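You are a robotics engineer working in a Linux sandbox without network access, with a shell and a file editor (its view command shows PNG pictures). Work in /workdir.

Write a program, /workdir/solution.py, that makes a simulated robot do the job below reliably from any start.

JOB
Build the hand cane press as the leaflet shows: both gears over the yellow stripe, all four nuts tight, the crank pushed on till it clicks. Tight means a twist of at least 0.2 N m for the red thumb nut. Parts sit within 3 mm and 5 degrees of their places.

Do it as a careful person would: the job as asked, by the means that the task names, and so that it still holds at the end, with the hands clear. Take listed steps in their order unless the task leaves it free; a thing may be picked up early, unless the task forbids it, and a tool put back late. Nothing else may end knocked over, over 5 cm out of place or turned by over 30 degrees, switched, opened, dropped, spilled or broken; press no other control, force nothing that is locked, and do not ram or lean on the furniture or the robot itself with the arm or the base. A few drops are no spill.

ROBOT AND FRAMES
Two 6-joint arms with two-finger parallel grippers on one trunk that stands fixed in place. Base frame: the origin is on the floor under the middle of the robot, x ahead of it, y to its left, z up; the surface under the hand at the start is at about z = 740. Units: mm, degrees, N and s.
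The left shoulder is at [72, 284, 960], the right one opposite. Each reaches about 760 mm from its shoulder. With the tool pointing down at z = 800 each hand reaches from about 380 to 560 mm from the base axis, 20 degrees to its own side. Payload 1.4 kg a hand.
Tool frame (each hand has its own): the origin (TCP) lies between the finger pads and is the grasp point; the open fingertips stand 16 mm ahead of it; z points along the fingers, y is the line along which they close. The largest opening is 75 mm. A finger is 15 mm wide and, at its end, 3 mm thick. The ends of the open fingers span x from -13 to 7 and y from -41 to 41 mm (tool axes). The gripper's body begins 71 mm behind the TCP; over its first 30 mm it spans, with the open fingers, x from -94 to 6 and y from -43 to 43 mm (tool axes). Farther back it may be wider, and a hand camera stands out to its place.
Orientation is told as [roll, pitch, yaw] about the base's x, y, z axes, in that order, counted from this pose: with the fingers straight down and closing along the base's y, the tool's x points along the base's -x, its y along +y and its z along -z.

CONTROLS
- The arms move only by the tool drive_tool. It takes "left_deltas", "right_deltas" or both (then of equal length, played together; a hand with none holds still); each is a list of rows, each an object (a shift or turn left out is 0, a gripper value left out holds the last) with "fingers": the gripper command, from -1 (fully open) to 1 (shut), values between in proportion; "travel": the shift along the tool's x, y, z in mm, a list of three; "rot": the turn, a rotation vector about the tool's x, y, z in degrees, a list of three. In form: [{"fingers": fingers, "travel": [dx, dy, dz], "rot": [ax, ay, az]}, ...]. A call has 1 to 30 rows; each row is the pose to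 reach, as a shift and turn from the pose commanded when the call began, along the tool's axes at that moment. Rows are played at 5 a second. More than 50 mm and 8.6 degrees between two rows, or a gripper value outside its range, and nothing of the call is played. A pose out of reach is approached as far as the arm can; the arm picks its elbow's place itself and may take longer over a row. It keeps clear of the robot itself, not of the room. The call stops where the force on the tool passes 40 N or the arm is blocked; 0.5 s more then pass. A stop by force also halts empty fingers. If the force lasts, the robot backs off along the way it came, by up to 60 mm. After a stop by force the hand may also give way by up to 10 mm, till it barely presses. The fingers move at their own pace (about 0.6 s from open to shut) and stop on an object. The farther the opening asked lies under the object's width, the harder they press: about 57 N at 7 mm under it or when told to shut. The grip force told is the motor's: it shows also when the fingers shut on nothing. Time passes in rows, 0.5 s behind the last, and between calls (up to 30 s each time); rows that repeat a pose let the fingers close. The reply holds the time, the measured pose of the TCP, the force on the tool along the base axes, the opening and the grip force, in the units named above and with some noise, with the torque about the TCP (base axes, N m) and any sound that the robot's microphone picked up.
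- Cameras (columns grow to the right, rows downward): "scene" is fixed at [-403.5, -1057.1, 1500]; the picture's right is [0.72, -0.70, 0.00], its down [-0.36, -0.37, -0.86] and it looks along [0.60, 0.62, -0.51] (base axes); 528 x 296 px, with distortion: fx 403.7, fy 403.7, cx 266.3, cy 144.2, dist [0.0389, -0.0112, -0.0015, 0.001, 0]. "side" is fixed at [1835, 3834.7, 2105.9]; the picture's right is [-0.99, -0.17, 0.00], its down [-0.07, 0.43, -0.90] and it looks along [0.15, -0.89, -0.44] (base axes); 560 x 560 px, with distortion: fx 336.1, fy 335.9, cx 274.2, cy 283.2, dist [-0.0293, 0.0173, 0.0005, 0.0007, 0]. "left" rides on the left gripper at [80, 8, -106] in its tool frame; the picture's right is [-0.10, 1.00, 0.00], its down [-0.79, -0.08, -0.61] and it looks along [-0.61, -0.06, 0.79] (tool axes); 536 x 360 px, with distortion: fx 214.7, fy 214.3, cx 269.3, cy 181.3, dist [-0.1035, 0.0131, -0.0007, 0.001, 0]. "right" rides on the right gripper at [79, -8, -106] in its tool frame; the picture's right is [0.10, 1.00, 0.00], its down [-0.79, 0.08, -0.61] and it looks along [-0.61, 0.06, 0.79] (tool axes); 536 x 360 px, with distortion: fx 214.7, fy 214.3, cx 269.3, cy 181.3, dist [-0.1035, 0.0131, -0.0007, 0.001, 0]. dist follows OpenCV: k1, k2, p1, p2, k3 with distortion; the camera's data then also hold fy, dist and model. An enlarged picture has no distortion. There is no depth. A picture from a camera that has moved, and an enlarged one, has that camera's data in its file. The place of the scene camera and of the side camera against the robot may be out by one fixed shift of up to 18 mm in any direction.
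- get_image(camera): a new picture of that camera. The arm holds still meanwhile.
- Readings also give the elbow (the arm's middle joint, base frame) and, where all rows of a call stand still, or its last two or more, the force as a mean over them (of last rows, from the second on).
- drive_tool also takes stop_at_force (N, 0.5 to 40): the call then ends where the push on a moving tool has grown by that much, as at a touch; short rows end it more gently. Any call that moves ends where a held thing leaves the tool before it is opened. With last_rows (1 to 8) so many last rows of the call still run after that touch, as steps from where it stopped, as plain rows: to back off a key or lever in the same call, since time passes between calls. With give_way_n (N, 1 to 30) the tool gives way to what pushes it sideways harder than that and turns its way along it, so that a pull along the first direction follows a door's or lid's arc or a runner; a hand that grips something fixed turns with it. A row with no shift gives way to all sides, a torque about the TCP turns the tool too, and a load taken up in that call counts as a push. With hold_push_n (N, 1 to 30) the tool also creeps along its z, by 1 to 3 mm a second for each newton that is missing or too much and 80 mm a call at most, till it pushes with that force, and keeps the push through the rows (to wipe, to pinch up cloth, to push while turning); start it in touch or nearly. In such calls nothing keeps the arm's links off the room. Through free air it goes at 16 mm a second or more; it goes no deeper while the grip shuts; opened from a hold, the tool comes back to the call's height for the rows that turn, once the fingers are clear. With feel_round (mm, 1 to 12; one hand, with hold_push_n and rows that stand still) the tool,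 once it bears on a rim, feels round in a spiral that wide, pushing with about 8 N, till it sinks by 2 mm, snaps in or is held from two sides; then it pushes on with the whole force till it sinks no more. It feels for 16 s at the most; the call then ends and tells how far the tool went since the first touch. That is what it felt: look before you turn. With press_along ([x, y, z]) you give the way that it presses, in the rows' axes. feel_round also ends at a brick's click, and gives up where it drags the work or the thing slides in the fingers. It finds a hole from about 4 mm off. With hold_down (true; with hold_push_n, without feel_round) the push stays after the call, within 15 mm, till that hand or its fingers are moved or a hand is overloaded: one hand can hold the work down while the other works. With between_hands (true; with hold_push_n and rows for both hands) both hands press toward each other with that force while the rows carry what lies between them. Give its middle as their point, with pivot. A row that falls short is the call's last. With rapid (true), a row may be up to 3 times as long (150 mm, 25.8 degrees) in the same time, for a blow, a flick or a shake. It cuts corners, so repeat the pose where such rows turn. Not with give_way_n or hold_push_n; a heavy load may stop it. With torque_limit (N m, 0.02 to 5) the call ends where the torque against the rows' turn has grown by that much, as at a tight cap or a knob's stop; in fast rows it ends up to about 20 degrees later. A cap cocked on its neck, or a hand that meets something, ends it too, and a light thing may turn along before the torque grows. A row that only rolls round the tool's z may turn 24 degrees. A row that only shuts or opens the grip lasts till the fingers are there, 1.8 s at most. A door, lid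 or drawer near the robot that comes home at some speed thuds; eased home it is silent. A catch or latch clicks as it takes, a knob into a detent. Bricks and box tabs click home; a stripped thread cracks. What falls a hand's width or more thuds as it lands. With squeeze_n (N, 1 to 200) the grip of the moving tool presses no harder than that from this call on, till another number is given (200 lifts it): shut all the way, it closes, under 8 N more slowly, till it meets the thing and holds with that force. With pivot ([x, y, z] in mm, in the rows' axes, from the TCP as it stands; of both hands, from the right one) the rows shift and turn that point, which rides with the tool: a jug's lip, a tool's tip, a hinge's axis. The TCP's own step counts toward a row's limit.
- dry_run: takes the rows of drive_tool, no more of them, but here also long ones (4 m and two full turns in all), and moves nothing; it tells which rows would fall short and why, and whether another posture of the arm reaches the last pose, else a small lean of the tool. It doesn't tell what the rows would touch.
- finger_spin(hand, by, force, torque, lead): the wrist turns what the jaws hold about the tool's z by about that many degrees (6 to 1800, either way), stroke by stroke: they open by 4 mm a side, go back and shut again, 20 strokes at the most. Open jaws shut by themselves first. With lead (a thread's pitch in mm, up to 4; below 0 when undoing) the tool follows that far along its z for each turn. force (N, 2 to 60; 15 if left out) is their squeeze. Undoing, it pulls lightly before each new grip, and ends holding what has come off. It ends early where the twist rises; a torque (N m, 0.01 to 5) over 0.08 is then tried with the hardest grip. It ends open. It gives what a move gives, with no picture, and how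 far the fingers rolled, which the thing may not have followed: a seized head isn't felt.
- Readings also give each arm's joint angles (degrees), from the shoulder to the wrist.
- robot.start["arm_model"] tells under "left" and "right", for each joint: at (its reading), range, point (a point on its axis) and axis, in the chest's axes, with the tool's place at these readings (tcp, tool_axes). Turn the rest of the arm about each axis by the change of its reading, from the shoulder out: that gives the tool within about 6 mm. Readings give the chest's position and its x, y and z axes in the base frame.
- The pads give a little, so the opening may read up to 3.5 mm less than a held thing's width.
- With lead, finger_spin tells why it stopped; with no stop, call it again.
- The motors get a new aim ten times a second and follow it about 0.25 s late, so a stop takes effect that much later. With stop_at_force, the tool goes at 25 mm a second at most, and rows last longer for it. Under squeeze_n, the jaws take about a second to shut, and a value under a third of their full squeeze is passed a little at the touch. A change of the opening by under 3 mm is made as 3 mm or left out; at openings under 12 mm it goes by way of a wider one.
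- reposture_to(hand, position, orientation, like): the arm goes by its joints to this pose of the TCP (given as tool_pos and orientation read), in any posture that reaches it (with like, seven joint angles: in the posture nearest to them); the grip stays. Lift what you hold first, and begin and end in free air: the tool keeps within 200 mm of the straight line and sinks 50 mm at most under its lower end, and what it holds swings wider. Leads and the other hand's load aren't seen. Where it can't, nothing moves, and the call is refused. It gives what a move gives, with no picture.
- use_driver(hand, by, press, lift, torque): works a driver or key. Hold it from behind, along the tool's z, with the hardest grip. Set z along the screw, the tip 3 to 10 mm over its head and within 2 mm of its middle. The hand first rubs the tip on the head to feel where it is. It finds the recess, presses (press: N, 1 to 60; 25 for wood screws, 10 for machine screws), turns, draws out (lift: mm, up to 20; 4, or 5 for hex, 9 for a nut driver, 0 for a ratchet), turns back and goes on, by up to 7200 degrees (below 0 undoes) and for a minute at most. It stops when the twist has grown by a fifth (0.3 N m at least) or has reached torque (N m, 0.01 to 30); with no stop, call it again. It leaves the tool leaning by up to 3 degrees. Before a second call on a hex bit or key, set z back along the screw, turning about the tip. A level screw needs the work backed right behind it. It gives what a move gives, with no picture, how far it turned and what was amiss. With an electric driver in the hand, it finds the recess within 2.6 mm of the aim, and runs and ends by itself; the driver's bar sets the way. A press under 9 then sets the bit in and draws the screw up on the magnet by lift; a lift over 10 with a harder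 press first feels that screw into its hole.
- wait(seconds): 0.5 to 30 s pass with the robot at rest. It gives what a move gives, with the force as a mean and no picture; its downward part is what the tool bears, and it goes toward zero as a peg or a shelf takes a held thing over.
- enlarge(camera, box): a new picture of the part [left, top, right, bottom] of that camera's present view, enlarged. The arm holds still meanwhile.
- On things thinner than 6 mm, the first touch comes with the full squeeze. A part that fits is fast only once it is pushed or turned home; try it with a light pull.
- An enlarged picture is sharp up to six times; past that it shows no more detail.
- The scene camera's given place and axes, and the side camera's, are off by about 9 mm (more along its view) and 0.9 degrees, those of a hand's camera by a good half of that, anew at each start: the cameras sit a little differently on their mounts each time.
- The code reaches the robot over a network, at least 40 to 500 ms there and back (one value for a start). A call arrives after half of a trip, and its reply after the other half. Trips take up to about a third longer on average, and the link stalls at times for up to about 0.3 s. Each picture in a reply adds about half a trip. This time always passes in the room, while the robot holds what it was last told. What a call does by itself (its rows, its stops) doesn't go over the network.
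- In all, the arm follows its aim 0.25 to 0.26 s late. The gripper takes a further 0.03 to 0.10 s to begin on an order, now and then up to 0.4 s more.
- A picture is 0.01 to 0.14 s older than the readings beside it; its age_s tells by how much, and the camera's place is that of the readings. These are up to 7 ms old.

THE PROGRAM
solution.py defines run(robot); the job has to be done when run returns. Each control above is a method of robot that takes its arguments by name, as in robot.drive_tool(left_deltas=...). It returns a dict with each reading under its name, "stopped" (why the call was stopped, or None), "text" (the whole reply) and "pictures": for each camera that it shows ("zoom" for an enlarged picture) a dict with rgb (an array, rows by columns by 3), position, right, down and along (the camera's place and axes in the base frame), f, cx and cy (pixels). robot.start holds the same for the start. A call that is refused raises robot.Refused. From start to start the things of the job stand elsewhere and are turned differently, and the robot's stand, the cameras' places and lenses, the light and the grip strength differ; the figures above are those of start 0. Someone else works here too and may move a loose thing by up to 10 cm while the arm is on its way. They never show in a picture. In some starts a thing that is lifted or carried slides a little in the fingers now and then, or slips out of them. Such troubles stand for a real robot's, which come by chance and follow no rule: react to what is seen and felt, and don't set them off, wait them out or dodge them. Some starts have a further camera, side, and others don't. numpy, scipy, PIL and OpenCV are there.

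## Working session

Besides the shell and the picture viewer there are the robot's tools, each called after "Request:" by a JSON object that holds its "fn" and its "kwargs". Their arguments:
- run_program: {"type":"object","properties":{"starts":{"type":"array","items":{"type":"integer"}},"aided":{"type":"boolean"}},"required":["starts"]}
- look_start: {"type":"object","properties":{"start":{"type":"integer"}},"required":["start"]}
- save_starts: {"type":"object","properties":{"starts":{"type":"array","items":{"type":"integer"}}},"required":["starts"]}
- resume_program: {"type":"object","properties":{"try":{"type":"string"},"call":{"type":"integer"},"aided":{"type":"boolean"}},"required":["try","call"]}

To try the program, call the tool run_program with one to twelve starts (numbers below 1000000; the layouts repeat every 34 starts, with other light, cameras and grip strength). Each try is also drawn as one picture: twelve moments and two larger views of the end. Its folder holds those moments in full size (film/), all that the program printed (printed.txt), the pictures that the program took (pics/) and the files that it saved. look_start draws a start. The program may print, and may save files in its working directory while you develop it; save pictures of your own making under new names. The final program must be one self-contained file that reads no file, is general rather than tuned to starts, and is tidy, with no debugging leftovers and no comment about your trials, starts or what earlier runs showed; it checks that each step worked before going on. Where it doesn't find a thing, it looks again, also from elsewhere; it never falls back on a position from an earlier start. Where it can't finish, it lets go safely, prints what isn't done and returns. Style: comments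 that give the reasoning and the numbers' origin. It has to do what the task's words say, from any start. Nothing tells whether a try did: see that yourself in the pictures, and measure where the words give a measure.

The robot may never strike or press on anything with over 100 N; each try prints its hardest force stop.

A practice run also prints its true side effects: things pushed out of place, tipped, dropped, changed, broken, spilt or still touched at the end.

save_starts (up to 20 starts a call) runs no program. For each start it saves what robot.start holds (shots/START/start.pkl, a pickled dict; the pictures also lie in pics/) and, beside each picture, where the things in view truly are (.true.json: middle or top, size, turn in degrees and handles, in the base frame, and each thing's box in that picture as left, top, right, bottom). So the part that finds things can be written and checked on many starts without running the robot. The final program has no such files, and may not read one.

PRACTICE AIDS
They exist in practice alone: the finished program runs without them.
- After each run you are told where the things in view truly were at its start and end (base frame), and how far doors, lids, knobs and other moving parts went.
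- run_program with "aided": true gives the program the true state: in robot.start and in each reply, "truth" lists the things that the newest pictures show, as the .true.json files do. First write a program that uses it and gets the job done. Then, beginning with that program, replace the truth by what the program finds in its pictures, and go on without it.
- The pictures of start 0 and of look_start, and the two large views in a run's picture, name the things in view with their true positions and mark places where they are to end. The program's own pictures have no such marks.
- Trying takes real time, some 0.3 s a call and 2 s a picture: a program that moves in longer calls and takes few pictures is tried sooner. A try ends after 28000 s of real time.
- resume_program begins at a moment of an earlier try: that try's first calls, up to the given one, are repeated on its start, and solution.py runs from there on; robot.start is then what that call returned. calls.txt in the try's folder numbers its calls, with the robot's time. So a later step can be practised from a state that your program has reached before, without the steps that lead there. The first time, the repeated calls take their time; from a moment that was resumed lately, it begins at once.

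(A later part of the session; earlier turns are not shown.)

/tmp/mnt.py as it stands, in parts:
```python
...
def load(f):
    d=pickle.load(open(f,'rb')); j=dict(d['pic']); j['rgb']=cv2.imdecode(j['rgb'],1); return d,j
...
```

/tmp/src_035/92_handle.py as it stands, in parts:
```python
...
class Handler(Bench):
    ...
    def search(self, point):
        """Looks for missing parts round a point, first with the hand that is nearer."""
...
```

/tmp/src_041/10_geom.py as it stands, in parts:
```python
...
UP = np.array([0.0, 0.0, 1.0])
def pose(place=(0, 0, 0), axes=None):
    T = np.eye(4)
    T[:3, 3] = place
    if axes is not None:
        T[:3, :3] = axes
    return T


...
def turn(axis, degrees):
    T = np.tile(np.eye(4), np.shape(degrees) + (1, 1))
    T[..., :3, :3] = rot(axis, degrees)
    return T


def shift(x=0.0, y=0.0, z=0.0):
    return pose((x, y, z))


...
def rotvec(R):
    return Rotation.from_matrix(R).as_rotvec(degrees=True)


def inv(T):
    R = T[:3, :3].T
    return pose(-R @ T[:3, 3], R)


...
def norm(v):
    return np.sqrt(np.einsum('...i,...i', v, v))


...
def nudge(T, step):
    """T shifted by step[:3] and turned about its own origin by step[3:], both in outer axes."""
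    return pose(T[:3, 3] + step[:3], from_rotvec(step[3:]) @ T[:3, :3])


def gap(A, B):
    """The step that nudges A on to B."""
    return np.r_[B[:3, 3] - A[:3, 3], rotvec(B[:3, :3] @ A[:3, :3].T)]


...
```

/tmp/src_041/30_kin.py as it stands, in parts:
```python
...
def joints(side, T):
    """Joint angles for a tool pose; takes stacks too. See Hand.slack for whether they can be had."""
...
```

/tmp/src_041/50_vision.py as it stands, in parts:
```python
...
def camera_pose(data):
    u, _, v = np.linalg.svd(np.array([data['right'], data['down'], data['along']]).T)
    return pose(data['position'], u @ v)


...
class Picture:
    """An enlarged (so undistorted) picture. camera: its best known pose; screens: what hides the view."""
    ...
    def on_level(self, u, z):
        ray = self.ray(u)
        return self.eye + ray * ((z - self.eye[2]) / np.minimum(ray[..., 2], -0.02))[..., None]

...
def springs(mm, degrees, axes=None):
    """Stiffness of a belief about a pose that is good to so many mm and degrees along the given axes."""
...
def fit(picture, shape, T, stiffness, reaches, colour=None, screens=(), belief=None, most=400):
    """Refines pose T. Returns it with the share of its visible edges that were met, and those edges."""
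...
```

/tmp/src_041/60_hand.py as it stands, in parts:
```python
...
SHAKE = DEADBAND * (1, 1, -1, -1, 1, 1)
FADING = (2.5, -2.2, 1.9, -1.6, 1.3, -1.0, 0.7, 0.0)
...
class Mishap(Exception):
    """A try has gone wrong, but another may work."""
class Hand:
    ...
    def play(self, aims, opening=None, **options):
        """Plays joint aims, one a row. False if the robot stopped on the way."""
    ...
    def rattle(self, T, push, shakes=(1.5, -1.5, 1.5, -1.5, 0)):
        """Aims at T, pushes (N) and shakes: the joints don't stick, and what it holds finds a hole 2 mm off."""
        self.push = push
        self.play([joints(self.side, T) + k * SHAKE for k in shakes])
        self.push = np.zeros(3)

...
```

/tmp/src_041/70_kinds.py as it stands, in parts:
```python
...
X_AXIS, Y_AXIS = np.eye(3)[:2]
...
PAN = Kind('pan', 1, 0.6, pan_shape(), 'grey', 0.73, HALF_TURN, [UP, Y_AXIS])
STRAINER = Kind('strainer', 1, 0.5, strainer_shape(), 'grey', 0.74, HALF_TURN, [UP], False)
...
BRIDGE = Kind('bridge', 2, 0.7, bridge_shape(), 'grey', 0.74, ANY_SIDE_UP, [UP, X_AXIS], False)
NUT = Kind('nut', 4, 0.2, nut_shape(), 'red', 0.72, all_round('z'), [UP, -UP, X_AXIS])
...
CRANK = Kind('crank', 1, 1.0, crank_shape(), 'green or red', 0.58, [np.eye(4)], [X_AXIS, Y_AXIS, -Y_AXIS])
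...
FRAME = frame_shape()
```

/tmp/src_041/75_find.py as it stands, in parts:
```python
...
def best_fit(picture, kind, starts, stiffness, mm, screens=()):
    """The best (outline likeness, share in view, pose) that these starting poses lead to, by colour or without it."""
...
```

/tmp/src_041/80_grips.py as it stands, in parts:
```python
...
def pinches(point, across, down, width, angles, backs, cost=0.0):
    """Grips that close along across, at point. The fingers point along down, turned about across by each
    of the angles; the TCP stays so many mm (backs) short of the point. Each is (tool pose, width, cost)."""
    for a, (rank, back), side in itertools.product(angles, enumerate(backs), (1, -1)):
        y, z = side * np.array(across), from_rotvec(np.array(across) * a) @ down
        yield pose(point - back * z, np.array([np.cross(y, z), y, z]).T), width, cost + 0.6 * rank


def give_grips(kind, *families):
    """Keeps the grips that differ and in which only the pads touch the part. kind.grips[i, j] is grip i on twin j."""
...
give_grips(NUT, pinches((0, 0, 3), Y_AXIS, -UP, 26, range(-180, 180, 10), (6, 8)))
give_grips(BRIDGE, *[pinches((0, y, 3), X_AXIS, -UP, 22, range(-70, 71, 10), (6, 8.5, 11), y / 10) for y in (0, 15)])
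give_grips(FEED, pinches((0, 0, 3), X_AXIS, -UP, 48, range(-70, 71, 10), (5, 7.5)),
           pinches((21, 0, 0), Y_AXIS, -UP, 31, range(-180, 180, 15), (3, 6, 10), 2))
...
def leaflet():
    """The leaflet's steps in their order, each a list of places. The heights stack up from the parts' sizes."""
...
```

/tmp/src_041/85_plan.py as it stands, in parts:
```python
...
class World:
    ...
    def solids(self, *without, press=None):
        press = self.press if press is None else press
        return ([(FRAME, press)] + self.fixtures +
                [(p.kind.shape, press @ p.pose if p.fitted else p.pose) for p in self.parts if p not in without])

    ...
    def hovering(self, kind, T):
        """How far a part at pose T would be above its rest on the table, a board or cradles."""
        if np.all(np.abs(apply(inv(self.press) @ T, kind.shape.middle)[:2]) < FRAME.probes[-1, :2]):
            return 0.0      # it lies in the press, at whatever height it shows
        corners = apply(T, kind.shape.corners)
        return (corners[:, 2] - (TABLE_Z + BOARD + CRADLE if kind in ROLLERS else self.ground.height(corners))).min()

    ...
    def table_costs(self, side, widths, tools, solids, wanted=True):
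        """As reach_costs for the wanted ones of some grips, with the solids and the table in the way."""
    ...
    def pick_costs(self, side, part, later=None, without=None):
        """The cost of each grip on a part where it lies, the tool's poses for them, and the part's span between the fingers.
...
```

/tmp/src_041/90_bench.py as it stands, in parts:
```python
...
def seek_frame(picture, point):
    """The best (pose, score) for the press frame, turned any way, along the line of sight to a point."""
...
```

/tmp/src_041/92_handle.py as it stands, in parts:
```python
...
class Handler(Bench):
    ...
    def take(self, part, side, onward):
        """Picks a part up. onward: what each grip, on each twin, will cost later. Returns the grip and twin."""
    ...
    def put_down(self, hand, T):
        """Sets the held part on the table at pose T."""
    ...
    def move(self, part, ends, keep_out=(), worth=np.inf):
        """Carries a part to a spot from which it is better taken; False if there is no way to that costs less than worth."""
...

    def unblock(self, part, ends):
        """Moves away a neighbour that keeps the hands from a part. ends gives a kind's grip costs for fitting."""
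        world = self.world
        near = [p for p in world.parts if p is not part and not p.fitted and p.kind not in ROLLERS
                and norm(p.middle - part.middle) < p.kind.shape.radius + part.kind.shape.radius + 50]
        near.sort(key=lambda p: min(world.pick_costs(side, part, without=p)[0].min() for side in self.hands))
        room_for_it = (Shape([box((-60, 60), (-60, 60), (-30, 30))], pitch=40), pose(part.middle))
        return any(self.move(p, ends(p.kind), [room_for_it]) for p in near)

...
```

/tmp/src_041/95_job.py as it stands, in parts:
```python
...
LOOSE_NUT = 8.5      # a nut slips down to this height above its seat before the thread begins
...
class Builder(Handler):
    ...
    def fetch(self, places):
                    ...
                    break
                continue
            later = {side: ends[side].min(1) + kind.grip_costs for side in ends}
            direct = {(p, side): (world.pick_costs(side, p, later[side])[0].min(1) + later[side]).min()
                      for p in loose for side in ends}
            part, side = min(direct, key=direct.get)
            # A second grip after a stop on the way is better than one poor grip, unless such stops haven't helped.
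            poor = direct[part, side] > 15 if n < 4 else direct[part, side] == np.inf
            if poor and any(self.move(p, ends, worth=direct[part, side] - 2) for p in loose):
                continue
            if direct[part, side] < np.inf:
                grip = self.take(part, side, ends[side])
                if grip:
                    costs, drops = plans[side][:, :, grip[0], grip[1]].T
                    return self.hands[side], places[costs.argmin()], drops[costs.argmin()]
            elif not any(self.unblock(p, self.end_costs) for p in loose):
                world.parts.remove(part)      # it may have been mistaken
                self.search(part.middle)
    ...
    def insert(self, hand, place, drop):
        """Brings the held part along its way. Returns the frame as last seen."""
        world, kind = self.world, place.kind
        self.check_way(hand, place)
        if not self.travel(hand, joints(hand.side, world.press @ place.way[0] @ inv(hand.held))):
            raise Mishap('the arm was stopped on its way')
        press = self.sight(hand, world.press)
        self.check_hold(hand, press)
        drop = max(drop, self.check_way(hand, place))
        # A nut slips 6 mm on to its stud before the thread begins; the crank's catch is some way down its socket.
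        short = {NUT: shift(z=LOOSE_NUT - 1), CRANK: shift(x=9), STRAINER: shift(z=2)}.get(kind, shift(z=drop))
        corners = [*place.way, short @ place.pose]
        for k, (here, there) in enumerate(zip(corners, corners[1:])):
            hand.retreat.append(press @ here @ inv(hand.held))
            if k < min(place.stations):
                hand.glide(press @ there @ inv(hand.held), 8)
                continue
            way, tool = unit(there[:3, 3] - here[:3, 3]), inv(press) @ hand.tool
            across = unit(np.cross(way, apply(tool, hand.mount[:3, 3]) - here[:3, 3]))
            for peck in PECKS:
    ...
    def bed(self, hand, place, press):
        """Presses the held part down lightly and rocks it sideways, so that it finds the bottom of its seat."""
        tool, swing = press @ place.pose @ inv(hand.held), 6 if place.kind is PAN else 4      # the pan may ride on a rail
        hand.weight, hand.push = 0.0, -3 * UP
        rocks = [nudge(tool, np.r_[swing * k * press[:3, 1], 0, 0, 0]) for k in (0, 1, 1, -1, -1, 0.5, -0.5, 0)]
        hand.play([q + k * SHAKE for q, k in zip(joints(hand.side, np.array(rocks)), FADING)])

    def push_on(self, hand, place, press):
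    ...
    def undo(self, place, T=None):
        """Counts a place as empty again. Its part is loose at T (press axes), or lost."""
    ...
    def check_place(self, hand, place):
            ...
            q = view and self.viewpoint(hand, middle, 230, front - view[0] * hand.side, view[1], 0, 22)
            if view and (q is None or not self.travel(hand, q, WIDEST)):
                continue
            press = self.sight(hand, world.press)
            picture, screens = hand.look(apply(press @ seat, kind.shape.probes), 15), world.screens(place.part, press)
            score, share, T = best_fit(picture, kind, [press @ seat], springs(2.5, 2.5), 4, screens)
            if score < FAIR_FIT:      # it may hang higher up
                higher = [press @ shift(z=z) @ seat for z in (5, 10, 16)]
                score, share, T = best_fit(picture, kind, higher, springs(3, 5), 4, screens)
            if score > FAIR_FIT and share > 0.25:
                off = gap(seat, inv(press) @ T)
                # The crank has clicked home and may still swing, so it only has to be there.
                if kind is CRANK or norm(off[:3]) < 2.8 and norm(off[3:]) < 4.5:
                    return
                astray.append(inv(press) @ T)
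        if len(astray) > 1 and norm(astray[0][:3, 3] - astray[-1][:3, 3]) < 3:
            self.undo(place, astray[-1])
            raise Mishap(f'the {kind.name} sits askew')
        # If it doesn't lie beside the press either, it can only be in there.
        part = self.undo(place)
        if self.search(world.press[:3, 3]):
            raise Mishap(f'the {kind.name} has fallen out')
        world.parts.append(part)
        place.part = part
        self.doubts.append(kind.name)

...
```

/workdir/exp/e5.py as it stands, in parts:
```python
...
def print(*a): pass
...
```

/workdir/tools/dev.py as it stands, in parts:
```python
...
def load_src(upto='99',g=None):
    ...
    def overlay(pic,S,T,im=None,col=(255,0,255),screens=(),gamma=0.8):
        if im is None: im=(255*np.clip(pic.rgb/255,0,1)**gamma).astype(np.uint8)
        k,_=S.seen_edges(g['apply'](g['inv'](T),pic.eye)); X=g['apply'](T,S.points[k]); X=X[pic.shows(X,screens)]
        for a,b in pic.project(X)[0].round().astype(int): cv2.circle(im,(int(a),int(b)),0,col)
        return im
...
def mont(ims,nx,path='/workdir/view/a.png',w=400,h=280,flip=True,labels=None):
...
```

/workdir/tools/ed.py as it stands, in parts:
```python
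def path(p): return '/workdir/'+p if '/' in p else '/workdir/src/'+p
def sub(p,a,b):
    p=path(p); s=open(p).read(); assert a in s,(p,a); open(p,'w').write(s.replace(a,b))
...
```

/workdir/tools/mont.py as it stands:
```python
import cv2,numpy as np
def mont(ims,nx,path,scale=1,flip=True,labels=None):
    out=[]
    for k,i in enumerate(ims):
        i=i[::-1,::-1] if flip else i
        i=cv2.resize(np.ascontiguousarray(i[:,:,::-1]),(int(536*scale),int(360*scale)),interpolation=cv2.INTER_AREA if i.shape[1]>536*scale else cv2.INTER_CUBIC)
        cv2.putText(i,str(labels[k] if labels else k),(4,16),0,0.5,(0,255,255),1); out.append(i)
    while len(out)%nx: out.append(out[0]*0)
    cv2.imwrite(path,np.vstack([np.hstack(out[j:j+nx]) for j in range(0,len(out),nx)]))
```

View /workdir/view/a.png

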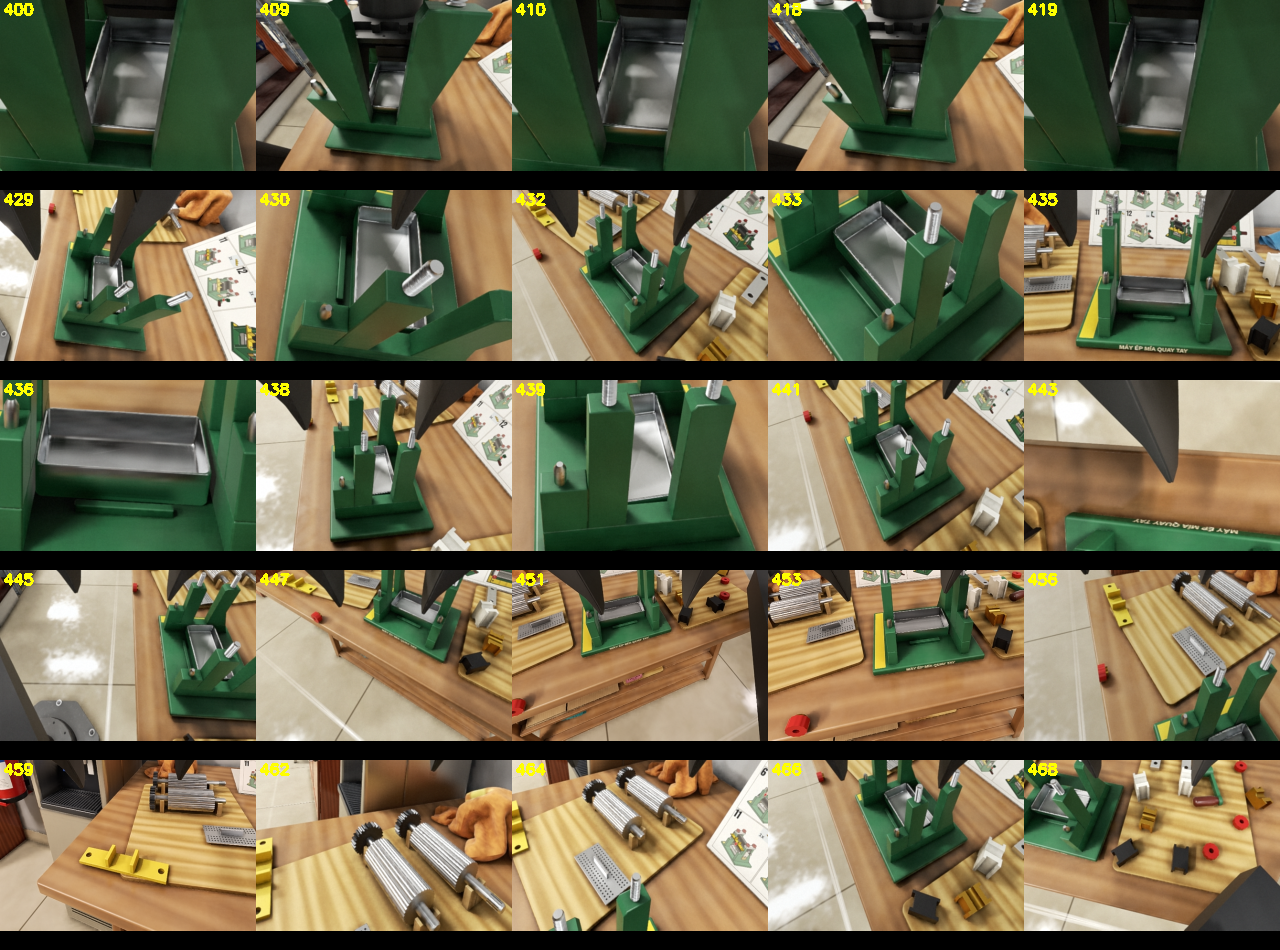

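```bash
cd /workdir && cat tools/dev.py; cat src/50_vision.py; cat runs/041_start102/pics/430_zoom.json | head -c 900
```

```text
import sys,pickle,glob,time,os
os.environ['OPENBLAS_NUM_THREADS']='1'
sys.path.insert(0,'/workdir/tools')
from mont import mont
import numpy as np, cv2
np.set_printoptions(precision=2,suppress=True,linewidth=200)
def load_src(upto='99',g=None):
    g={} if g is None else g
    for f in sorted(glob.glob('/workdir/src/*.py')):
        if f.split('/')[-1][:2]<=upto: exec(compile(open(f).read(),f,'exec'),g)
    def overlay(pic,S,T,im=None,col=(255,0,255),screens=(),gamma=0.8):
        if im is None: im=(255*np.clip(pic.rgb/255,0,1)**gamma).astype(np.uint8)
        k,_=S.seen_edges(g['apply'](g['inv'](T),pic.eye)); X=g['apply'](T,S.points[k]); X=X[pic.shows(X,screens)]
        for a,b in pic.project(X)[0].round().astype(int): cv2.circle(im,(int(a),int(b)),0,col)
        return im
    g['overlay']=overlay
    return g
def data(run):
    D=pickle.load(open(f'/workdir/runs/{run}/data.pkl','rb'))
    if os.path.exists(f'/workdir/runs/{run}/cal.pkl'): D.update(pickle.load(open(f'/workdir/runs/{run}/cal.pkl','rb')))
    for s in D['log']:
        if s['pic']['rgb'].ndim<3: s['pic']['rgb']=cv2.imdecode(s['pic']['rgb'],1)
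    return D
def mont(ims,nx,path='/workdir/view/a.png',w=400,h=280,flip=True,labels=None):
    out=[]
    for k,i in enumerate(ims):
        i=i[::-1,::-1] if flip else i
        if i.ndim==2: i=np.dstack([i]*3)
        s=min(w/i.shape[1],h/i.shape[0]); j=cv2.resize(np.ascontiguousarray(i[:,:,::-1]),None,fx=s,fy=s,interpolation=cv2.INTER_AREA if s<1 else cv2.INTER_CUBIC)[:h,:w]
        c=np.zeros((h,w,3),np.uint8); c[:j.shape[0],:j.shape[1]]=j
        cv2.putText(c,str(labels[k] if labels else k),(4,14),0,0.45,(0,255,255),1); out.append(c)
    while len(out)%nx: out.append(out[0]*0)
    cv2.imwrite(path,np.vstack([np.hstack(out[j:j+nx]) for j in range(0,len(out),nx)]))
def shapefit(g,build,P,free,views,iters=3,reaches=(4,3),prior=2.0,pitch=2.0,plain=None,colour=None,minsc=0.45,most=600):
    # views: [pic,T,stiffness,belief,screens]
    for it in range(iters):
        S=g['Shape'](*build(P),pitch=pitch)
        if plain: S.plain=plain(S.points)
        dC=[]
        for n in free:
            pc,mk=build({**P,n:P[n]+1e-3}); dC.append((np.vstack(list(pc)+[m for m,_ in mk])-S.corners)/1e-3)
        dC=np.array(dC); A=np.eye(len(free))/prior**2; b=np.zeros(len(free)); sc=[]
        for v in views:
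            T,s,e=g['fit'](v[0],S,v[1],v[2],reaches,colour,v[4],v[3],most); sc.append(s)
            if s<minsc: continue
            step=g['gap'](v[1]*0+T,T); v[1]=T
            e=g['Edges'](v[0],S,T,reaches[-1],colour,v[4],most); pull=g['gap'](T,v[3]); e.solve([1.3,1.0],v[2],pull); k=e.index
            dX=(dC[:,S.ends[k,0]]*(1-S.part[k])+dC[:,S.ends[k,1]]*S.part[k])@T[:3,:3].T
            Jp=(dX*e.J[:,:3]).sum(2).T; w=e.trust; Hi=np.linalg.inv(e.information+v[2]); B=(Jp.T*w)@e.J
            A+=(Jp.T*w)@Jp-B@Hi@B.T; b+=(Jp.T*w)@e.aim-B@Hi@((e.J.T*w)@e.aim+v[2]@pull)
        d=np.linalg.solve(A,b)
        for n,x in zip(free,d): P[n]=P[n]+1.3*x
    sd=np.sqrt(np.diag(np.linalg.inv(A)))
    print(' '.join(f'{n}={P[n]:.2f}' for n,s in zip(free,sd)),'| score',np.mean(sc).round(3),len(sc))
    return S
RUNS=sorted(r.split('/')[-2] for r in glob.glob('/workdir/runs/01[3-6]_*/data.pkl'))
def truth_of(run):
    from truth import load
    return load(int(run.split('start')[1])%34)
def picture(g,D,s):
    H=D['hands'][s['h']]; tool=g['forward'](g['SIDES'][s['h']],s['q']+H['offsets']+g['sag'](s['q'])); half=s['opening']/2
    p=g['Picture'](s['pic'],tool@H['mount'],[(g['FINGER_SHAPES'][0],tool@g['shift'](y=half),1.),(g['FINGER_SHAPES'][1],tool@g['shift'](y=-half),1.),(g['BODY_SHAPE'],tool,3.)],H.get('gains',np.ones(3)))
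    return p
def gains(g,D):
    for h,H in D['hands'].items():
        s=[s for s in D['log'] if s['h']==h and s['tag']=='survey'][0]; p=picture(g,D,s)
        P=g['apply'](D['F'],g['box'](np.arange(-60,61,10),np.arange(-200,-94,10),[0])); P=P[p.shows(P)]
        m=np.median(g['sample'](p.rgb,p.project(P)[0][None])[0],0)
        H['gains']=g['TABLE_RGB']/m if m.max()<240 else np.full(3,g['TABLE_RGB'][1]/m[1])
    return D
def shot(g,run,n):
    d=pickle.load(open(f'/workdir/runs/{run}/ov/{n:04d}.pkl','rb')); d['pic']['rgb']=cv2.imdecode(d['pic']['rgb'],1); tool=d['tool']; half=d['opening']/2
    p=g['Picture'](d['pic'],d['camera'],[(g['FINGER_SHAPES'][0],tool@g['shift'](y=half),1.),(g['FINGER_SHAPES'][1],tool@g['shift'](y=-half),1.),(g['BODY_SHAPE'],tool,3.)],d['gains'])
    p.d=d
    return p
# ----------------------------------------------------------------------------
# Pictures, and fitting a shape's edges to them
# ----------------------------------------------------------------------------
def ramp(value, zero, one):
    return np.clip((value - zero) / (one - zero), 0, 1)


# Each camera's gains are set so that the table top shows as TABLE_RGB. Colours are then told by
# x = log(red / green), y = log(green / blue) and brightness v; wood has x 0.1 to 0.4, y 0.25 to 0.65.
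TABLE_RGB = np.array([160.0, 117, 80])
COLOURS = {
    'green': lambda x, y, v: ramp(x, -0.1, -0.3) * ramp(y, 0.0, 0.15),
    'red': lambda x, y, v: ramp(x - 0.3 * y, 0.5, 0.75),
    'brass': lambda x, y, v: ramp(y, 0.62, 0.8) * ramp(x, 0.1, 0.2) * ramp(x, 1.0, 0.8),
    'yellow': lambda x, y, v: ramp(y, 0.62, 0.8) * ramp(x - 0.1 * y, 0.18, 0.08),
    'grey': lambda x, y, v: ramp(np.abs(y), 0.28, 0.16) * ramp(np.abs(x), 0.25, 0.15),
    'white': lambda x, y, v: COLOURS['grey'](x, y, v) * ramp(v, 80, 130),
    'dark': lambda x, y, v: ramp(v, 90, 65) * ramp(y, 0.75, 0.6) * ramp(np.abs(x - 0.2), 0.5, 0.35),
    'grey or dark': lambda x, y, v: np.maximum(COLOURS['grey'](x, y, v), COLOURS['dark'](x, y, v)),
    'green or red': lambda x, y, v: np.maximum(COLOURS['green'](x, y, v), COLOURS['red'](x, y, v)),
    'wood': lambda x, y, v: ramp(np.abs(y - 0.46), 0.28, 0.2) * ramp(np.abs(x - 0.27), 0.26, 0.2) * ramp(v, 55, 75),
    'board': lambda x, y, v: COLOURS['wood'](x, y, v) * ramp(y - 1.8 * x, -0.04, 0.04),
}


def camera_pose(data):
    u, _, v = np.linalg.svd(np.array([data['right'], data['down'], data['along']]).T)
    return pose(data['position'], u @ v)


def sample(image, u):
    u = u.astype(np.float32)
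    return cv2.remap(image, u[..., 0], u[..., 1], cv2.INTER_LINEAR, borderMode=cv2.BORDER_REPLICATE)


class Picture:
    """An enlarged (so undistorted) picture. camera: its best known pose; screens: what hides the view."""

    def __init__(self, data, camera, screens, gains):
        self.camera, self.eye, self.screens, self.gains = camera, camera[:3, 3], list(screens), gains
        self.f, self.middle = data['f'], np.array([data['cx'], data['cy']])
        self.rgb = cv2.GaussianBlur(data['rgb'].astype(np.float32), (0, 0), 0.9)
        self.size = np.array(self.rgb.shape[1::-1])
        self.gx = cv2.Sobel(self.rgb, cv2.CV_32F, 1, 0, ksize=3, scale=1 / 8)
        self.gy = cv2.Sobel(self.rgb, cv2.CV_32F, 0, 1, ksize=3, scale=1 / 8)
        self.maps = {}

    def project(self, points):
        X = (points - self.eye) @ self.camera[:3, :3]
        depth = np.maximum(X[..., 2], 1.0)
        return X[..., :2] / depth[..., None] * self.f + self.middle, depth

    def scale(self, point):
        """Pixels to the mm at a point."""
        return self.f / self.project(point)[1]

    def ray(self, u):
        x = (np.asarray(u) - self.middle) / self.f
        return np.concatenate([x, np.ones_like(x[..., :1])], -1) @ self.camera[:3, :3].T

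    def on_level(self, u, z):
        ray = self.ray(u)
        return self.eye + ray * ((z - self.eye[2]) / np.minimum(ray[..., 2], -0.02))[..., None]

    def inside(self, u, margin=2):
        return np.all((u >= margin) & (u <= self.size - 1 - margin), axis=-1)

    def shows(self, points, screens=()):
        u, depth = self.project(points)
        seen = self.inside(u) & (depth > 20)
        screens = [*self.screens, *screens]
        if screens and seen.any():
            # Only a screen whose ball comes near the bundle of rays needs the full test.
            middle = points[seen].mean(0)
            ray, balls = middle - self.eye, np.array([T[:3, :3] @ shape.middle + T[:3, 3] for shape, T, _ in screens])
            apart = norm(self.eye + np.clip((balls - self.eye) @ ray / (ray @ ray), 0, 1)[:, None] * ray - balls)
            for (shape, T, grown), room in zip(screens, apart - norm(points[seen] - middle).max()):
                if room < shape.radius + 3:
                    back = inv(T)
                    seen[seen] = ~shape.hides(apply(back, points[seen]), apply(back, self.eye), grown)
        return seen

    def colour(self, name):
        """How well each pixel suits a colour, from 0 to 1."""
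        if name not in self.maps:
            r, g, b = (self.rgb * self.gains + 6).astype(np.float32).transpose(2, 0, 1)
            self.maps[name] = COLOURS[name](np.log(r / g), np.log(g / b), np.maximum(r, g))
        return self.maps[name]

    def shrunk(self, image, scale):
        return cv2.resize(image, None, fx=scale, fy=scale, interpolation=cv2.INTER_AREA)

    def ridges(self, scale):
        """Edge strength in 8 directions, shrunk and smeared so that a rough guess still meets it."""
        if scale in self.maps:
            return self.maps[scale]
        fine = min(1.0, 3 * scale)
        rgb = self.shrunk(self.rgb, fine)
        gx, gy = [cv2.Sobel(rgb, cv2.CV_32F, *d, ksize=3, scale=1 / 8) / (rgb + 25) for d in ((1, 0), (0, 1))]
        xx, xy, yy = (gx * gx).sum(2), (gx * gy).sum(2), (gy * gy).sum(2)
        maps, size = [], self.shrunk(self.rgb, scale).shape[1::-1]
        for a in np.arange(8) * np.pi / 8:
            along = np.maximum(float(np.cos(a) ** 2) * xx + float(np.sin(2 * a)) * xy + float(np.sin(a) ** 2) * yy, 0)
            e = np.maximum(np.sqrt(along) - 1.5 * np.sqrt(np.maximum(xx + yy - along, 0)), 0)
            e = cv2.dilate((e / (e + 0.04)).astype(np.float32), np.ones((5, 5)))
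            maps.append(cv2.resize(e, size, interpolation=cv2.INTER_AREA))
        return self.maps.setdefault(scale, np.array(maps))


class Edges:
    """A shape's edge samples that a picture should show, with the picture's edges near each."""

    def __init__(self, picture, shape, T, reach, colour=None, screens=(), most=400):
        k, outline = shape.seen_edges(apply(inv(T), picture.eye), most)
        X = apply(T, shape.points[k])
        u, depth = picture.project(X)
        tangent = picture.project(X + 0.1 * shape.tangents[k] @ T[:3, :3].T)[0] - u
        keep = picture.shows(X, screens) & (norm(tangent) * depth / picture.f > 0.025)
        self.share = keep.mean() if len(k) else 0.0
        self.index, self.outline, self.X, self.u, depth, tangent = [a[keep] for a in (k, outline, X, u, depth, unit(tangent))]
        self.count = len(self.index)
        if not self.count:
            return
        n = np.c_[tangent[:, 1], -tangent[:, 0]]
        out = picture.project(self.X + 0.1 * (shape.n1 + shape.n2)[self.index] @ T[:3, :3].T)[0] - self.u
        self.n = n * np.where(np.sum(out * n, axis=1) < 0, -1, 1)[:, None]
        x = (self.u - picture.middle) / picture.f
        # Pixels along the normal for each mm and degree that the shape is nudged.
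        J = (np.c_[self.n, -np.sum(self.n * x, axis=1)] * (picture.f / depth)[:, None]) @ picture.camera[:3, :3].T
        self.J = np.c_[J, np.radians(np.cross(self.X - T[:3, 3], J))]
        # A shiny part shows its own colour only on faces that look up.
        normals = np.stack([shape.n1[self.index], shape.n2[self.index]]) @ T[:3, :3].T
        tinted = np.any((np.sum(normals * (picture.eye - self.X), axis=-1) > 0) & (normals[..., 2] > 0.5), axis=0)
        self._search(picture, reach, colour, shape.plain[self.index] & (tinted | (not shape.shiny)), shape.shiny)

    def _search(self, picture, reach, colour, plain, shiny):
        steps = np.arange(-reach - 1, reach + 2)
        n = self.n[:, None].astype(np.float32)
        grid = self.u[:, None] + steps[:, None] * n
        gx, gy = sample(picture.gx, grid), sample(picture.gy, grid)
        along, across = gx * n[..., :1] + gy * n[..., 1:], gx * n[..., 1:] - gy * n[..., :1]
        # The place of an edge comes from the plain gradient, its weight from the contrast.
        size = norm(along)
        a, b, c = size[:, :-2], size[:, 1:-1], size[:, 2:]
        peak = (b >= a) & (b > c)
        offset = steps[1:-1] + np.where(peak, 0.5 * (a - c) / np.minimum(a - 2 * b + c, -1e-6), 0)
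        level = sample(picture.rgb, grid) + 25
        e = np.maximum(norm(along / level) - 1.2 * norm(across / level) - 0.004, 0)[:, 1:-1] * peak
        weight = e / (e + 0.04)
        if colour:
            inner, outer = [sample(picture.colour(colour), grid[:, 1:-1] + s * n) for s in (-3, 3)]
            both = (np.maximum if shiny else np.minimum)(inner, outer)
            suits = np.where(self.outline[:, None], inner * (1 - 0.5 * outer), both)
            weight = weight * np.where(plain[:, None], 0.1 + 0.9 * suits, 1)
        best = np.argsort(-weight, axis=1)[:, :4]
        self.offset, self.weight = np.take_along_axis(offset, best, 1), np.take_along_axis(weight, best, 1)

    def solve(self, widths, stiffness, pull):
        """The nudge that best lays the samples on edges, each choosing softly among its candidates."""
        step = np.zeros(6)
        for width in widths:
            p = self.weight * np.exp(-0.5 * ((self.offset - (self.J @ step)[:, None]) / width) ** 2)
            total = p.sum(1)
            self.met = total / (total + 0.1)
            self.aim = (p * self.offset).sum(1) / (total + 1e-9)
            self.trust = 0.2 * self.met / width ** 2      # neighbouring samples err alike: one in five counts
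            self.information = (self.J.T * self.trust) @ self.J
            step = np.linalg.solve(self.information + stiffness, (self.J.T * self.trust) @ self.aim + stiffness @ pull)
        return step


def springs(mm, degrees, axes=None):
    """Stiffness of a belief about a pose that is good to so many mm and degrees along the given axes."""
    K = np.diag(1 / np.r_[np.broadcast_to(mm, 3), np.broadcast_to(degrees, 3)] ** 2.0)
    if axes is None:
        return K
    R = np.kron(np.eye(2), axes)
    return R @ K @ R.T


def fit(picture, shape, T, stiffness, reaches, colour=None, screens=(), belief=None, most=400):
    """Refines pose T. Returns it with the share of its visible edges that were met, and those edges."""
    belief = T if belief is None else belief
    for reach in reaches:
        edges = Edges(picture, shape, T, reach, colour, screens, most)
        if edges.count < 20:
            return T, 0.0, edges
        T = nudge(T, edges.solve(np.geomspace(reach / 2, max(reach / 5, 0.9), 4), stiffness, gap(T, belief)))
    return T, edges.met.mean(), edges


def guesses(picture, shape, colour, poses, window, count, grain=0.1):
    """Slides each pose over the picture by up to window radii; returns the best few that differ.

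    The score adds edges met and the part's colour inside its outline, less that colour just outside.
    """
    middles = poses[:, :3, :3] @ shape.middle + poses[:, :3, 3]
    radius = shape.radius * picture.f / max(np.median(picture.project(middles)[1]), 60)
    scale = min(1.0, 1.25 ** -round(np.log(grain * radius) / np.log(1.25)))      # in steps, so that the maps are shared
    half = int(np.ceil(window * radius * scale))
    tint = picture.shrunk(picture.colour(colour), scale)
    maps = np.concatenate([picture.ridges(scale), tint[None]])
    maps = np.pad((maps * 255).astype(np.uint8), ((0, 0), (2 * half + 1,) * 2, (2 * half + 1,) * 2), constant_values=40)
    windows = np.lib.stride_tricks.sliding_window_view(maps, (2 * half + 1,) * 2, axis=(1, 2))

    def project(points):
        return (picture.project(points @ poses[:, :3, :3].transpose(0, 2, 1) + poses[:, None, :3, 3])[0] + 0.5) * scale - 0.5

    def mean(layer, u, counted=None):
        x, y = [np.clip(np.round(u[..., k]).astype(int) + half + 1, 0, windows.shape[2 - k] - 1) for k in (0, 1)]
        counted = np.ones(x.shape, bool) if counted is None else counted
        total = (windows[layer, y, x] * counted[..., None, None]).sum(1, dtype=np.uint16)
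        return total / (255.0 * np.maximum(counted.sum(1), 1))[:, None, None]

    views = [shape.view(d) for d in np.einsum('nji,nj->ni', poses[:, :3, :3], picture.eye - middles)]
    edge, rim, skin = [np.array(a) for a in zip(*views)]
    u = project(shape.points[edge])
    t = project(shape.points[edge] + shape.tangents[edge]) - u
    score = mean(np.round(np.arctan2(-t[..., 0], t[..., 1]) * 8 / np.pi).astype(int) % 8, u)
    u = project(shape.points[rim])
    out = unit(project(shape.points[rim] + shape.n1[rim] + shape.n2[rim]) - u)
    inner = mean(8, project(shape.skin[skin]), shape.coloured(skin, poses[:, 2, :3]))
    score += 0.4 * (inner + (inner if shape.shiny else mean(8, u - out)) - mean(8, u + 1.5 * out))
    score = score.reshape(len(poses), -1)
    found = []
    for i in np.argsort(-score.max(1))[:20 * count]:
        slid = np.array(np.divmod(score[i].argmax(), 2 * half + 1))[::-1] - half
        T = poses[i].copy()
        T[:3, 3] += picture.camera[:3, :2] @ slid * picture.project(middles[i])[1] / (scale * picture.f)
        if all(norm(apply(T, shape.probes) - apply(other, shape.probes)).max() > 0.3 * shape.radius for other in found):
            found.append(T)
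        if len(found) == count:
            break
    return found


{"position": [273.0, -254.9, 1039.0], "right": [-0.7011, 0.6866, -0.1925], "down": [0.4759, 0.6515, 0.5908], "along": [0.5311, 0.3226, -0.7835], "f": 718.9, "cx": 398.5, "cy": 368.2, "age_s": 0.019}
```

```bash
cd /workdir && cat > /tmp/p102.py <<'E'
import sys; sys.path.insert(0,'/workdir/tools')
from dev import *
g=load_src('99',globals())
import json
def pic(n):
    d=json.load(open(f'/workdir/runs/041_start102/pics/{n:03d}_zoom.json')); d['rgb']=cv2.imread(f'/workdir/runs/041_start102/pics/{n:03d}_zoom.png')[:,:,::-1].copy()
    return Picture(d,camera_pose(d),[],np.ones(3))
seat=leaflet()[0][0].pose
ims=[]
for a,b in ((429,430),(432,433),(435,436),(438,439)):
    p=pic(a); press,s=seek_frame(p,p.on_level(p.size/2,790))
    press,s,_=fit(p,FRAME,press,springs(3,1),(6,4,3),'green',(),most=700)
    q=pic(b); screens=[(FRAME,press,1.)]
    print(a,'frame',s,press[:3,3],rotvec(press[:3,:3]))
    score,share,T=best_fit(q,PAN,[press@seat],springs(2.5,2.5),4,screens); print('  seat',score,share,gap(seat,inv(press)@T))
    im=overlay(q,PAN.shape,T,screens=screens)
    score,share,T=best_fit(q,PAN,[press@shift(z=z)@seat for z in (5,10,16)],springs(3,5),4,screens); print('  higher',score,share,gap(seat,inv(press)@T))
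    im=overlay(q,PAN.shape,T,im,(255,255,0),screens=screens)
    score,share,T=best_fit(q,PAN,[press@shift(y=4*k,z=1.5)@seat@turn('x',3*k) for k in (1,-1)],springs(3,5),4,screens); print('  rail',score,share,gap(seat,inv(press)@T))
    ims.append(overlay(q,PAN.shape,T,im,(0,255,255),screens=screens))
mont(ims,2,w=640,h=450)
E
python3 /tmp/p102.py
```

```text
429 frame 0.5558305630802761 [ 437.13 -241.04  736.29] [   1.76    1.34 -139.53]
  seat 0.7684997855131963 0.546284224250326 [ 0.63  2.26  3.58  3.92  1.9  -0.07]
  higher 0.7845976870633733 0.5546772068511199 [ 0.98  1.02  8.17  4.1  -4.06 -1.37]
  rail 0.7774837709054134 0.5567144719687093 [ 0.15  1.79  5.42  4.15 -1.57 -0.81]
432 frame 0.6916108856467623 [ 443.07 -239.49  738.62] [   1.49    1.77 -139.6 ]
  seat 0.8095589171375874 0.4015645371577575 [-1.36  2.61  2.89  5.07  0.26 -0.51]
  higher 0.8232733495154658 0.5436766623207301 [ 1.39  0.69  7.37  5.07 -1.37 -0.96]
  rail 0.8183647497900111 0.5436766623207301 [ 0.46  1.34  6.07  5.27 -1.35 -1.02]
435 frame 0.5891659326790832 [ 433.35 -241.8   731.35] [   1.51    1.94 -139.57]
  seat 0.7024967117642905 0.6783536585365854 [-1.63  2.44 -0.89  1.69 -0.12 -1.18]
  higher 0.772793382897998 0.8112903225806452 [-2.26  2.37  2.8   5.06  1.21  1.34]
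  rail 0.8066073160818733 0.6518987341772152 [-2.39  1.93  2.2   5.92  0.56 -0.14]
438 frame 0.6619621430749618 [ 446.4  -242.83  742.78] [   1.85    0.93 -139.52]
  seat 0.7671413881527671 0.3326923076923077 [-1.84 -2.3   1.    1.77  1.06 -1.34]
  higher 0.8218821009407231 0.24390243902439024 [ 2.53  0.89  8.26 -0.02 -1.02 -0.05]
  rail 0.8291985518220838 0.3088803088803089 [-0.84  3.36  2.16  5.11 -0.01  0.38]
```

View /workdir/view/a.png

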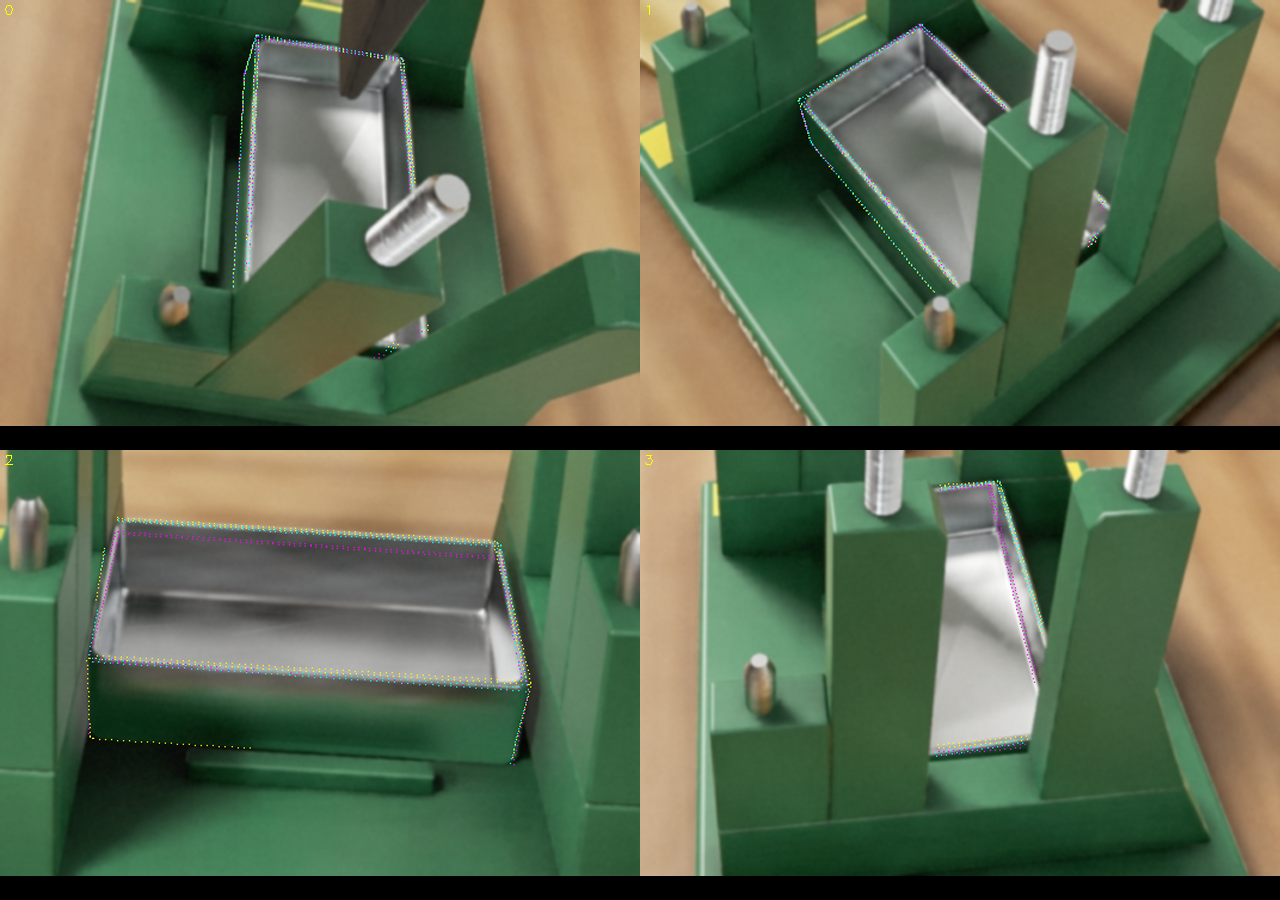

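```bash
cd /workdir && cat > /tmp/e1.py <<'E'
import sys; sys.path.insert(0,'/workdir/tools')
from ed import *
J='/workdir/src/95_job.py'; H='/workdir/src/92_handle.py'; G='/workdir/src/80_grips.py'
sub(J,'''        # A nut slips 6 mm on to its stud before the thread begins; the crank's catch is some way down its socket.
        short = {NUT: shift(z=LOOSE_NUT - 1), CRANK: shift(x=9), STRAINER: shift(z=2)}.get(kind, shift(z=drop))
''','''        # A nut slips 6 mm on to its stud before the thread begins; the crank's catch is some way down its socket;
        # the pan may meet the rails.
        short = {NUT: shift(z=LOOSE_NUT - 1), CRANK: shift(x=9), STRAINER: shift(z=2), PAN: shift(z=5)}.get(kind, shift(z=drop))
''')
sub(J,'''        tool, swing = press @ place.pose @ inv(hand.held), 6 if place.kind is PAN else 4      # the pan may ride on a rail
        hand.weight, hand.push = 0.0, -3 * UP
        rocks = [nudge(tool, np.r_[swing * k * press[:3, 1], 0, 0, 0]) for k in (0, 1, 1, -1, -1, 0.5, -0.5, 0)]
        hand.play([q + k * SHAKE for q, k in zip(joints(hand.side, np.array(rocks)), FADING)])
''','''        tool, hand.weight = press @ place.pose @ inv(hand.held), 0.0
        if place.kind is PAN:      # the rails leave it 1 mm of play; it is slid to and fro on them till it drops between
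            for force in (0, 1, 2, 3, 4, -1, -2, -3, -4, 2, -1, 0):
                hand.rattle(tool, force * press[:3, 1] - 3 * UP, (1.5, -1.5, 1.5, -1.5, 0))
        else:
            hand.push = -3 * UP
            rocks = [nudge(tool, np.r_[mm * press[:3, 1], 0, 0, 0]) for mm in (0, 4, 4, -4, -4, 2, -2, 0)]
            hand.play([q + k * SHAKE for q, k in zip(joints(hand.side, np.array(rocks)), FADING)])
''')
sub(J,'''                score, share, T = best_fit(picture, kind, higher, springs(3, 5), 4, screens)
''','''                score, share, T = best_fit(picture, kind, higher, springs(3, 5), 4, screens)
            if kind is PAN:      # on a rail it leans by 5 degrees, and most of its edges still fit the seat
                riding = [press @ shift(y=3 * s, z=2.5) @ seat @ turn('x', 5 * s) for s in (1, -1)]
                rival = best_fit(picture, kind, riding, springs(2.5, 2.5), 4, screens)
                score, share, T = rival if rival[0] > score + 0.03 else (score, share, T)
''')
sub(J,'''        if len(astray) > 1 and norm(astray[0][:3, 3] - astray[-1][:3, 3]) < 3:
            self.undo(place, astray[-1])
            raise Mishap(f'the {kind.name} sits askew')
''','''        for one, other in itertools.combinations(astray, 2):
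            if norm(gap(one, other)[:3]) < 3:      # two views agree
                self.undo(place, nudge(one, gap(one, other) / 2))
                raise Mishap(f'the {kind.name} sits askew')
''')
sub(J,'''        if self.search(world.press[:3, 3]):
''','''        if len(astray) < 2 and self.search(world.press[:3, 3]):
''')
sub(J,'''            if poor and any(self.move(p, ends, worth=direct[part, side] - 2) for p in loose):
''','''            if poor and any(self.topple(p) or self.move(p, ends, worth=direct[part, side] - 2) for p in loose):
''')
sub(H,'''    def unblock(self, part, ends):
''','''    def topple(self, part):
        """Lays a bridge flat that stands on its narrow side: set down leaning by over 32 degrees, it falls that way."""
        if part.kind is not BRIDGE or abs(part.pose[2, 0]) < 0.8:
            return False
        world, options = self.world, []
        for side, slant in itertools.product(self.hands, (44, -44)):
            T = part.pose @ turn('y', slant)
            T = shift(z=4 - world.hovering(BRIDGE, T)) @ T      # leaves the lower finger room to open
            there = world.table_costs(side, BRIDGE.widths, T @ BRIDGE.grips, world.solids(part))
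            options.append(((world.pick_costs(side, part)[0].min(1) + there.min(1)).min(), side, T, there))
        cost, side, T, there = min(options, key=lambda option: option[0])
        if cost < np.inf and self.take(part, side, there):
            self.put_down(self.hands[side], T)
            world.parts.remove(part)
            self.search(part.middle)
        return cost < np.inf

    def unblock(self, part, ends):
''')
sub(G,'''give_grips(BRIDGE, *[pinches((0, y, 3), X_AXIS, -UP, 22, range(-70, 71, 10), (6, 8.5, 11), y / 10) for y in (0, 15)])
''','''give_grips(BRIDGE, *[pinches((0, y, 3), X_AXIS, -UP, 22, range(-70, 71, 10), (6, 8.5, 11), y / 10) for y in (0, 15)],
           pinches((6, 0, 0), UP, -X_AXIS, 13.6, range(-60, 61, 15), (8, 11), 10))      # for one that stands on its side
''')
E
python3 /tmp/e1.py; cat src/10_geom.py | sed -n 1,88p | grep -n "def nudge" -A8; grep -n "def gap" -A6 src/10_geom.py; ls runs | tail -60 | tr '\n' ' '; ls -d runs/*/ov | wc -l
```

```text
63:def nudge(T, step):
64-    """T shifted by step[:3] and turned about its own origin by step[3:], both in outer axes."""
65-    return pose(T[:3, 3] + step[:3], from_rotvec(step[3:]) @ T[:3, :3])
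66-
67-
68-def gap(A, B):
69-    """The step that nudges A on to B."""
70-    return np.r_[B[:3, 3] - A[:3, 3], rotvec(B[:3, :3] @ A[:3, :3].T)]
71-
68:def gap(A, B):
69-    """The step that nudges A on to B."""
70-    return np.r_[B[:3, 3] - A[:3, 3], rotvec(B[:3, :3] @ A[:3, :3].T)]
71-
72-
73-def line(A, B, mm, degrees):
74-    """Poses from after A up to B, at most mm and degrees apart."""
035_start109 035_start83 035_start84 035_start85 035_start86 035_start87 035_start88 035_start99 036_start83 036_start88 037_start136 037_start137 037_start138 037_start139 037_start140 037_start141 037_start142 037_start143 037_start144 037_start145 037_start146 037_start147 038_start141 038_start144 038_start148 038_start149 038_start150 038_start151 038_start152 038_start153 038_start154 038_start155 038_start156 038_start157 039_start158 039_start159 039_start160 039_start161 039_start162 039_start163 039_start164 039_start165 039_start166 039_start167 039_start168 039_start169 040_start117 040_start122 041_start102 041_start103 041_start105 041_start107 041_start110 041_start111 041_start113 041_start89 041_start90 041_start93 041_start94 041_start96 108Traceback (most recent call last):
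  File "/tmp/e1.py", line 4, in <module>
    sub(J,'''        # A nut slips 6 mm on to its stud before the thread begins; the crank's catch is some way down its socket.
    ~~~^^^^^^^^^^^^^^^^^^^^^^^^^^^^^^^^^^^^^^^^^^^^^^^^^^^^^^^^^^^^^^^^^^^^^^^^^^^^^^^^^^^^^^^^^^^^^^^^^^^^^^^^^^^^^^^^^^^^^^^^
            short = {NUT: shift(z=LOOSE_NUT - 1), CRANK: shift(x=9), STRAINER: shift(z=2)}.get(kind, shift(z=drop))
            ^^^^^^^^^^^^^^^^^^^^^^^^^^^^^^^^^^^^^^^^^^^^^^^^^^^^^^^^^^^^^^^^^^^^^^^^^^^^^^^^^^^^^^^^^^^^^^^^^^^^^^^
    ...<2 lines>...
            short = {NUT: shift(z=LOOSE_NUT - 1), CRANK: shift(x=9), STRAINER: shift(z=2), PAN: shift(z=5)}.get(kind, shift(z=drop))
            ^^^^^^^^^^^^^^^^^^^^^^^^^^^^^^^^^^^^^^^^^^^^^^^^^^^^^^^^^^^^^^^^^^^^^^^^^^^^^^^^^^^^^^^^^^^^^^^^^^^^^^^^^^^^^^^^^^^^^^^^
    ''')
    ^^^^
  File "/workdir/tools/ed.py", line 3, in sub
    p=path(p); s=open(p).read(); assert a in s,(p,a); open(p,'w').write(s.replace(a,b))
                 ~~~~^^^
FileNotFoundError: [Errno 2] No such file or directory: '/workdir//workdir/src/95_job.py'
```

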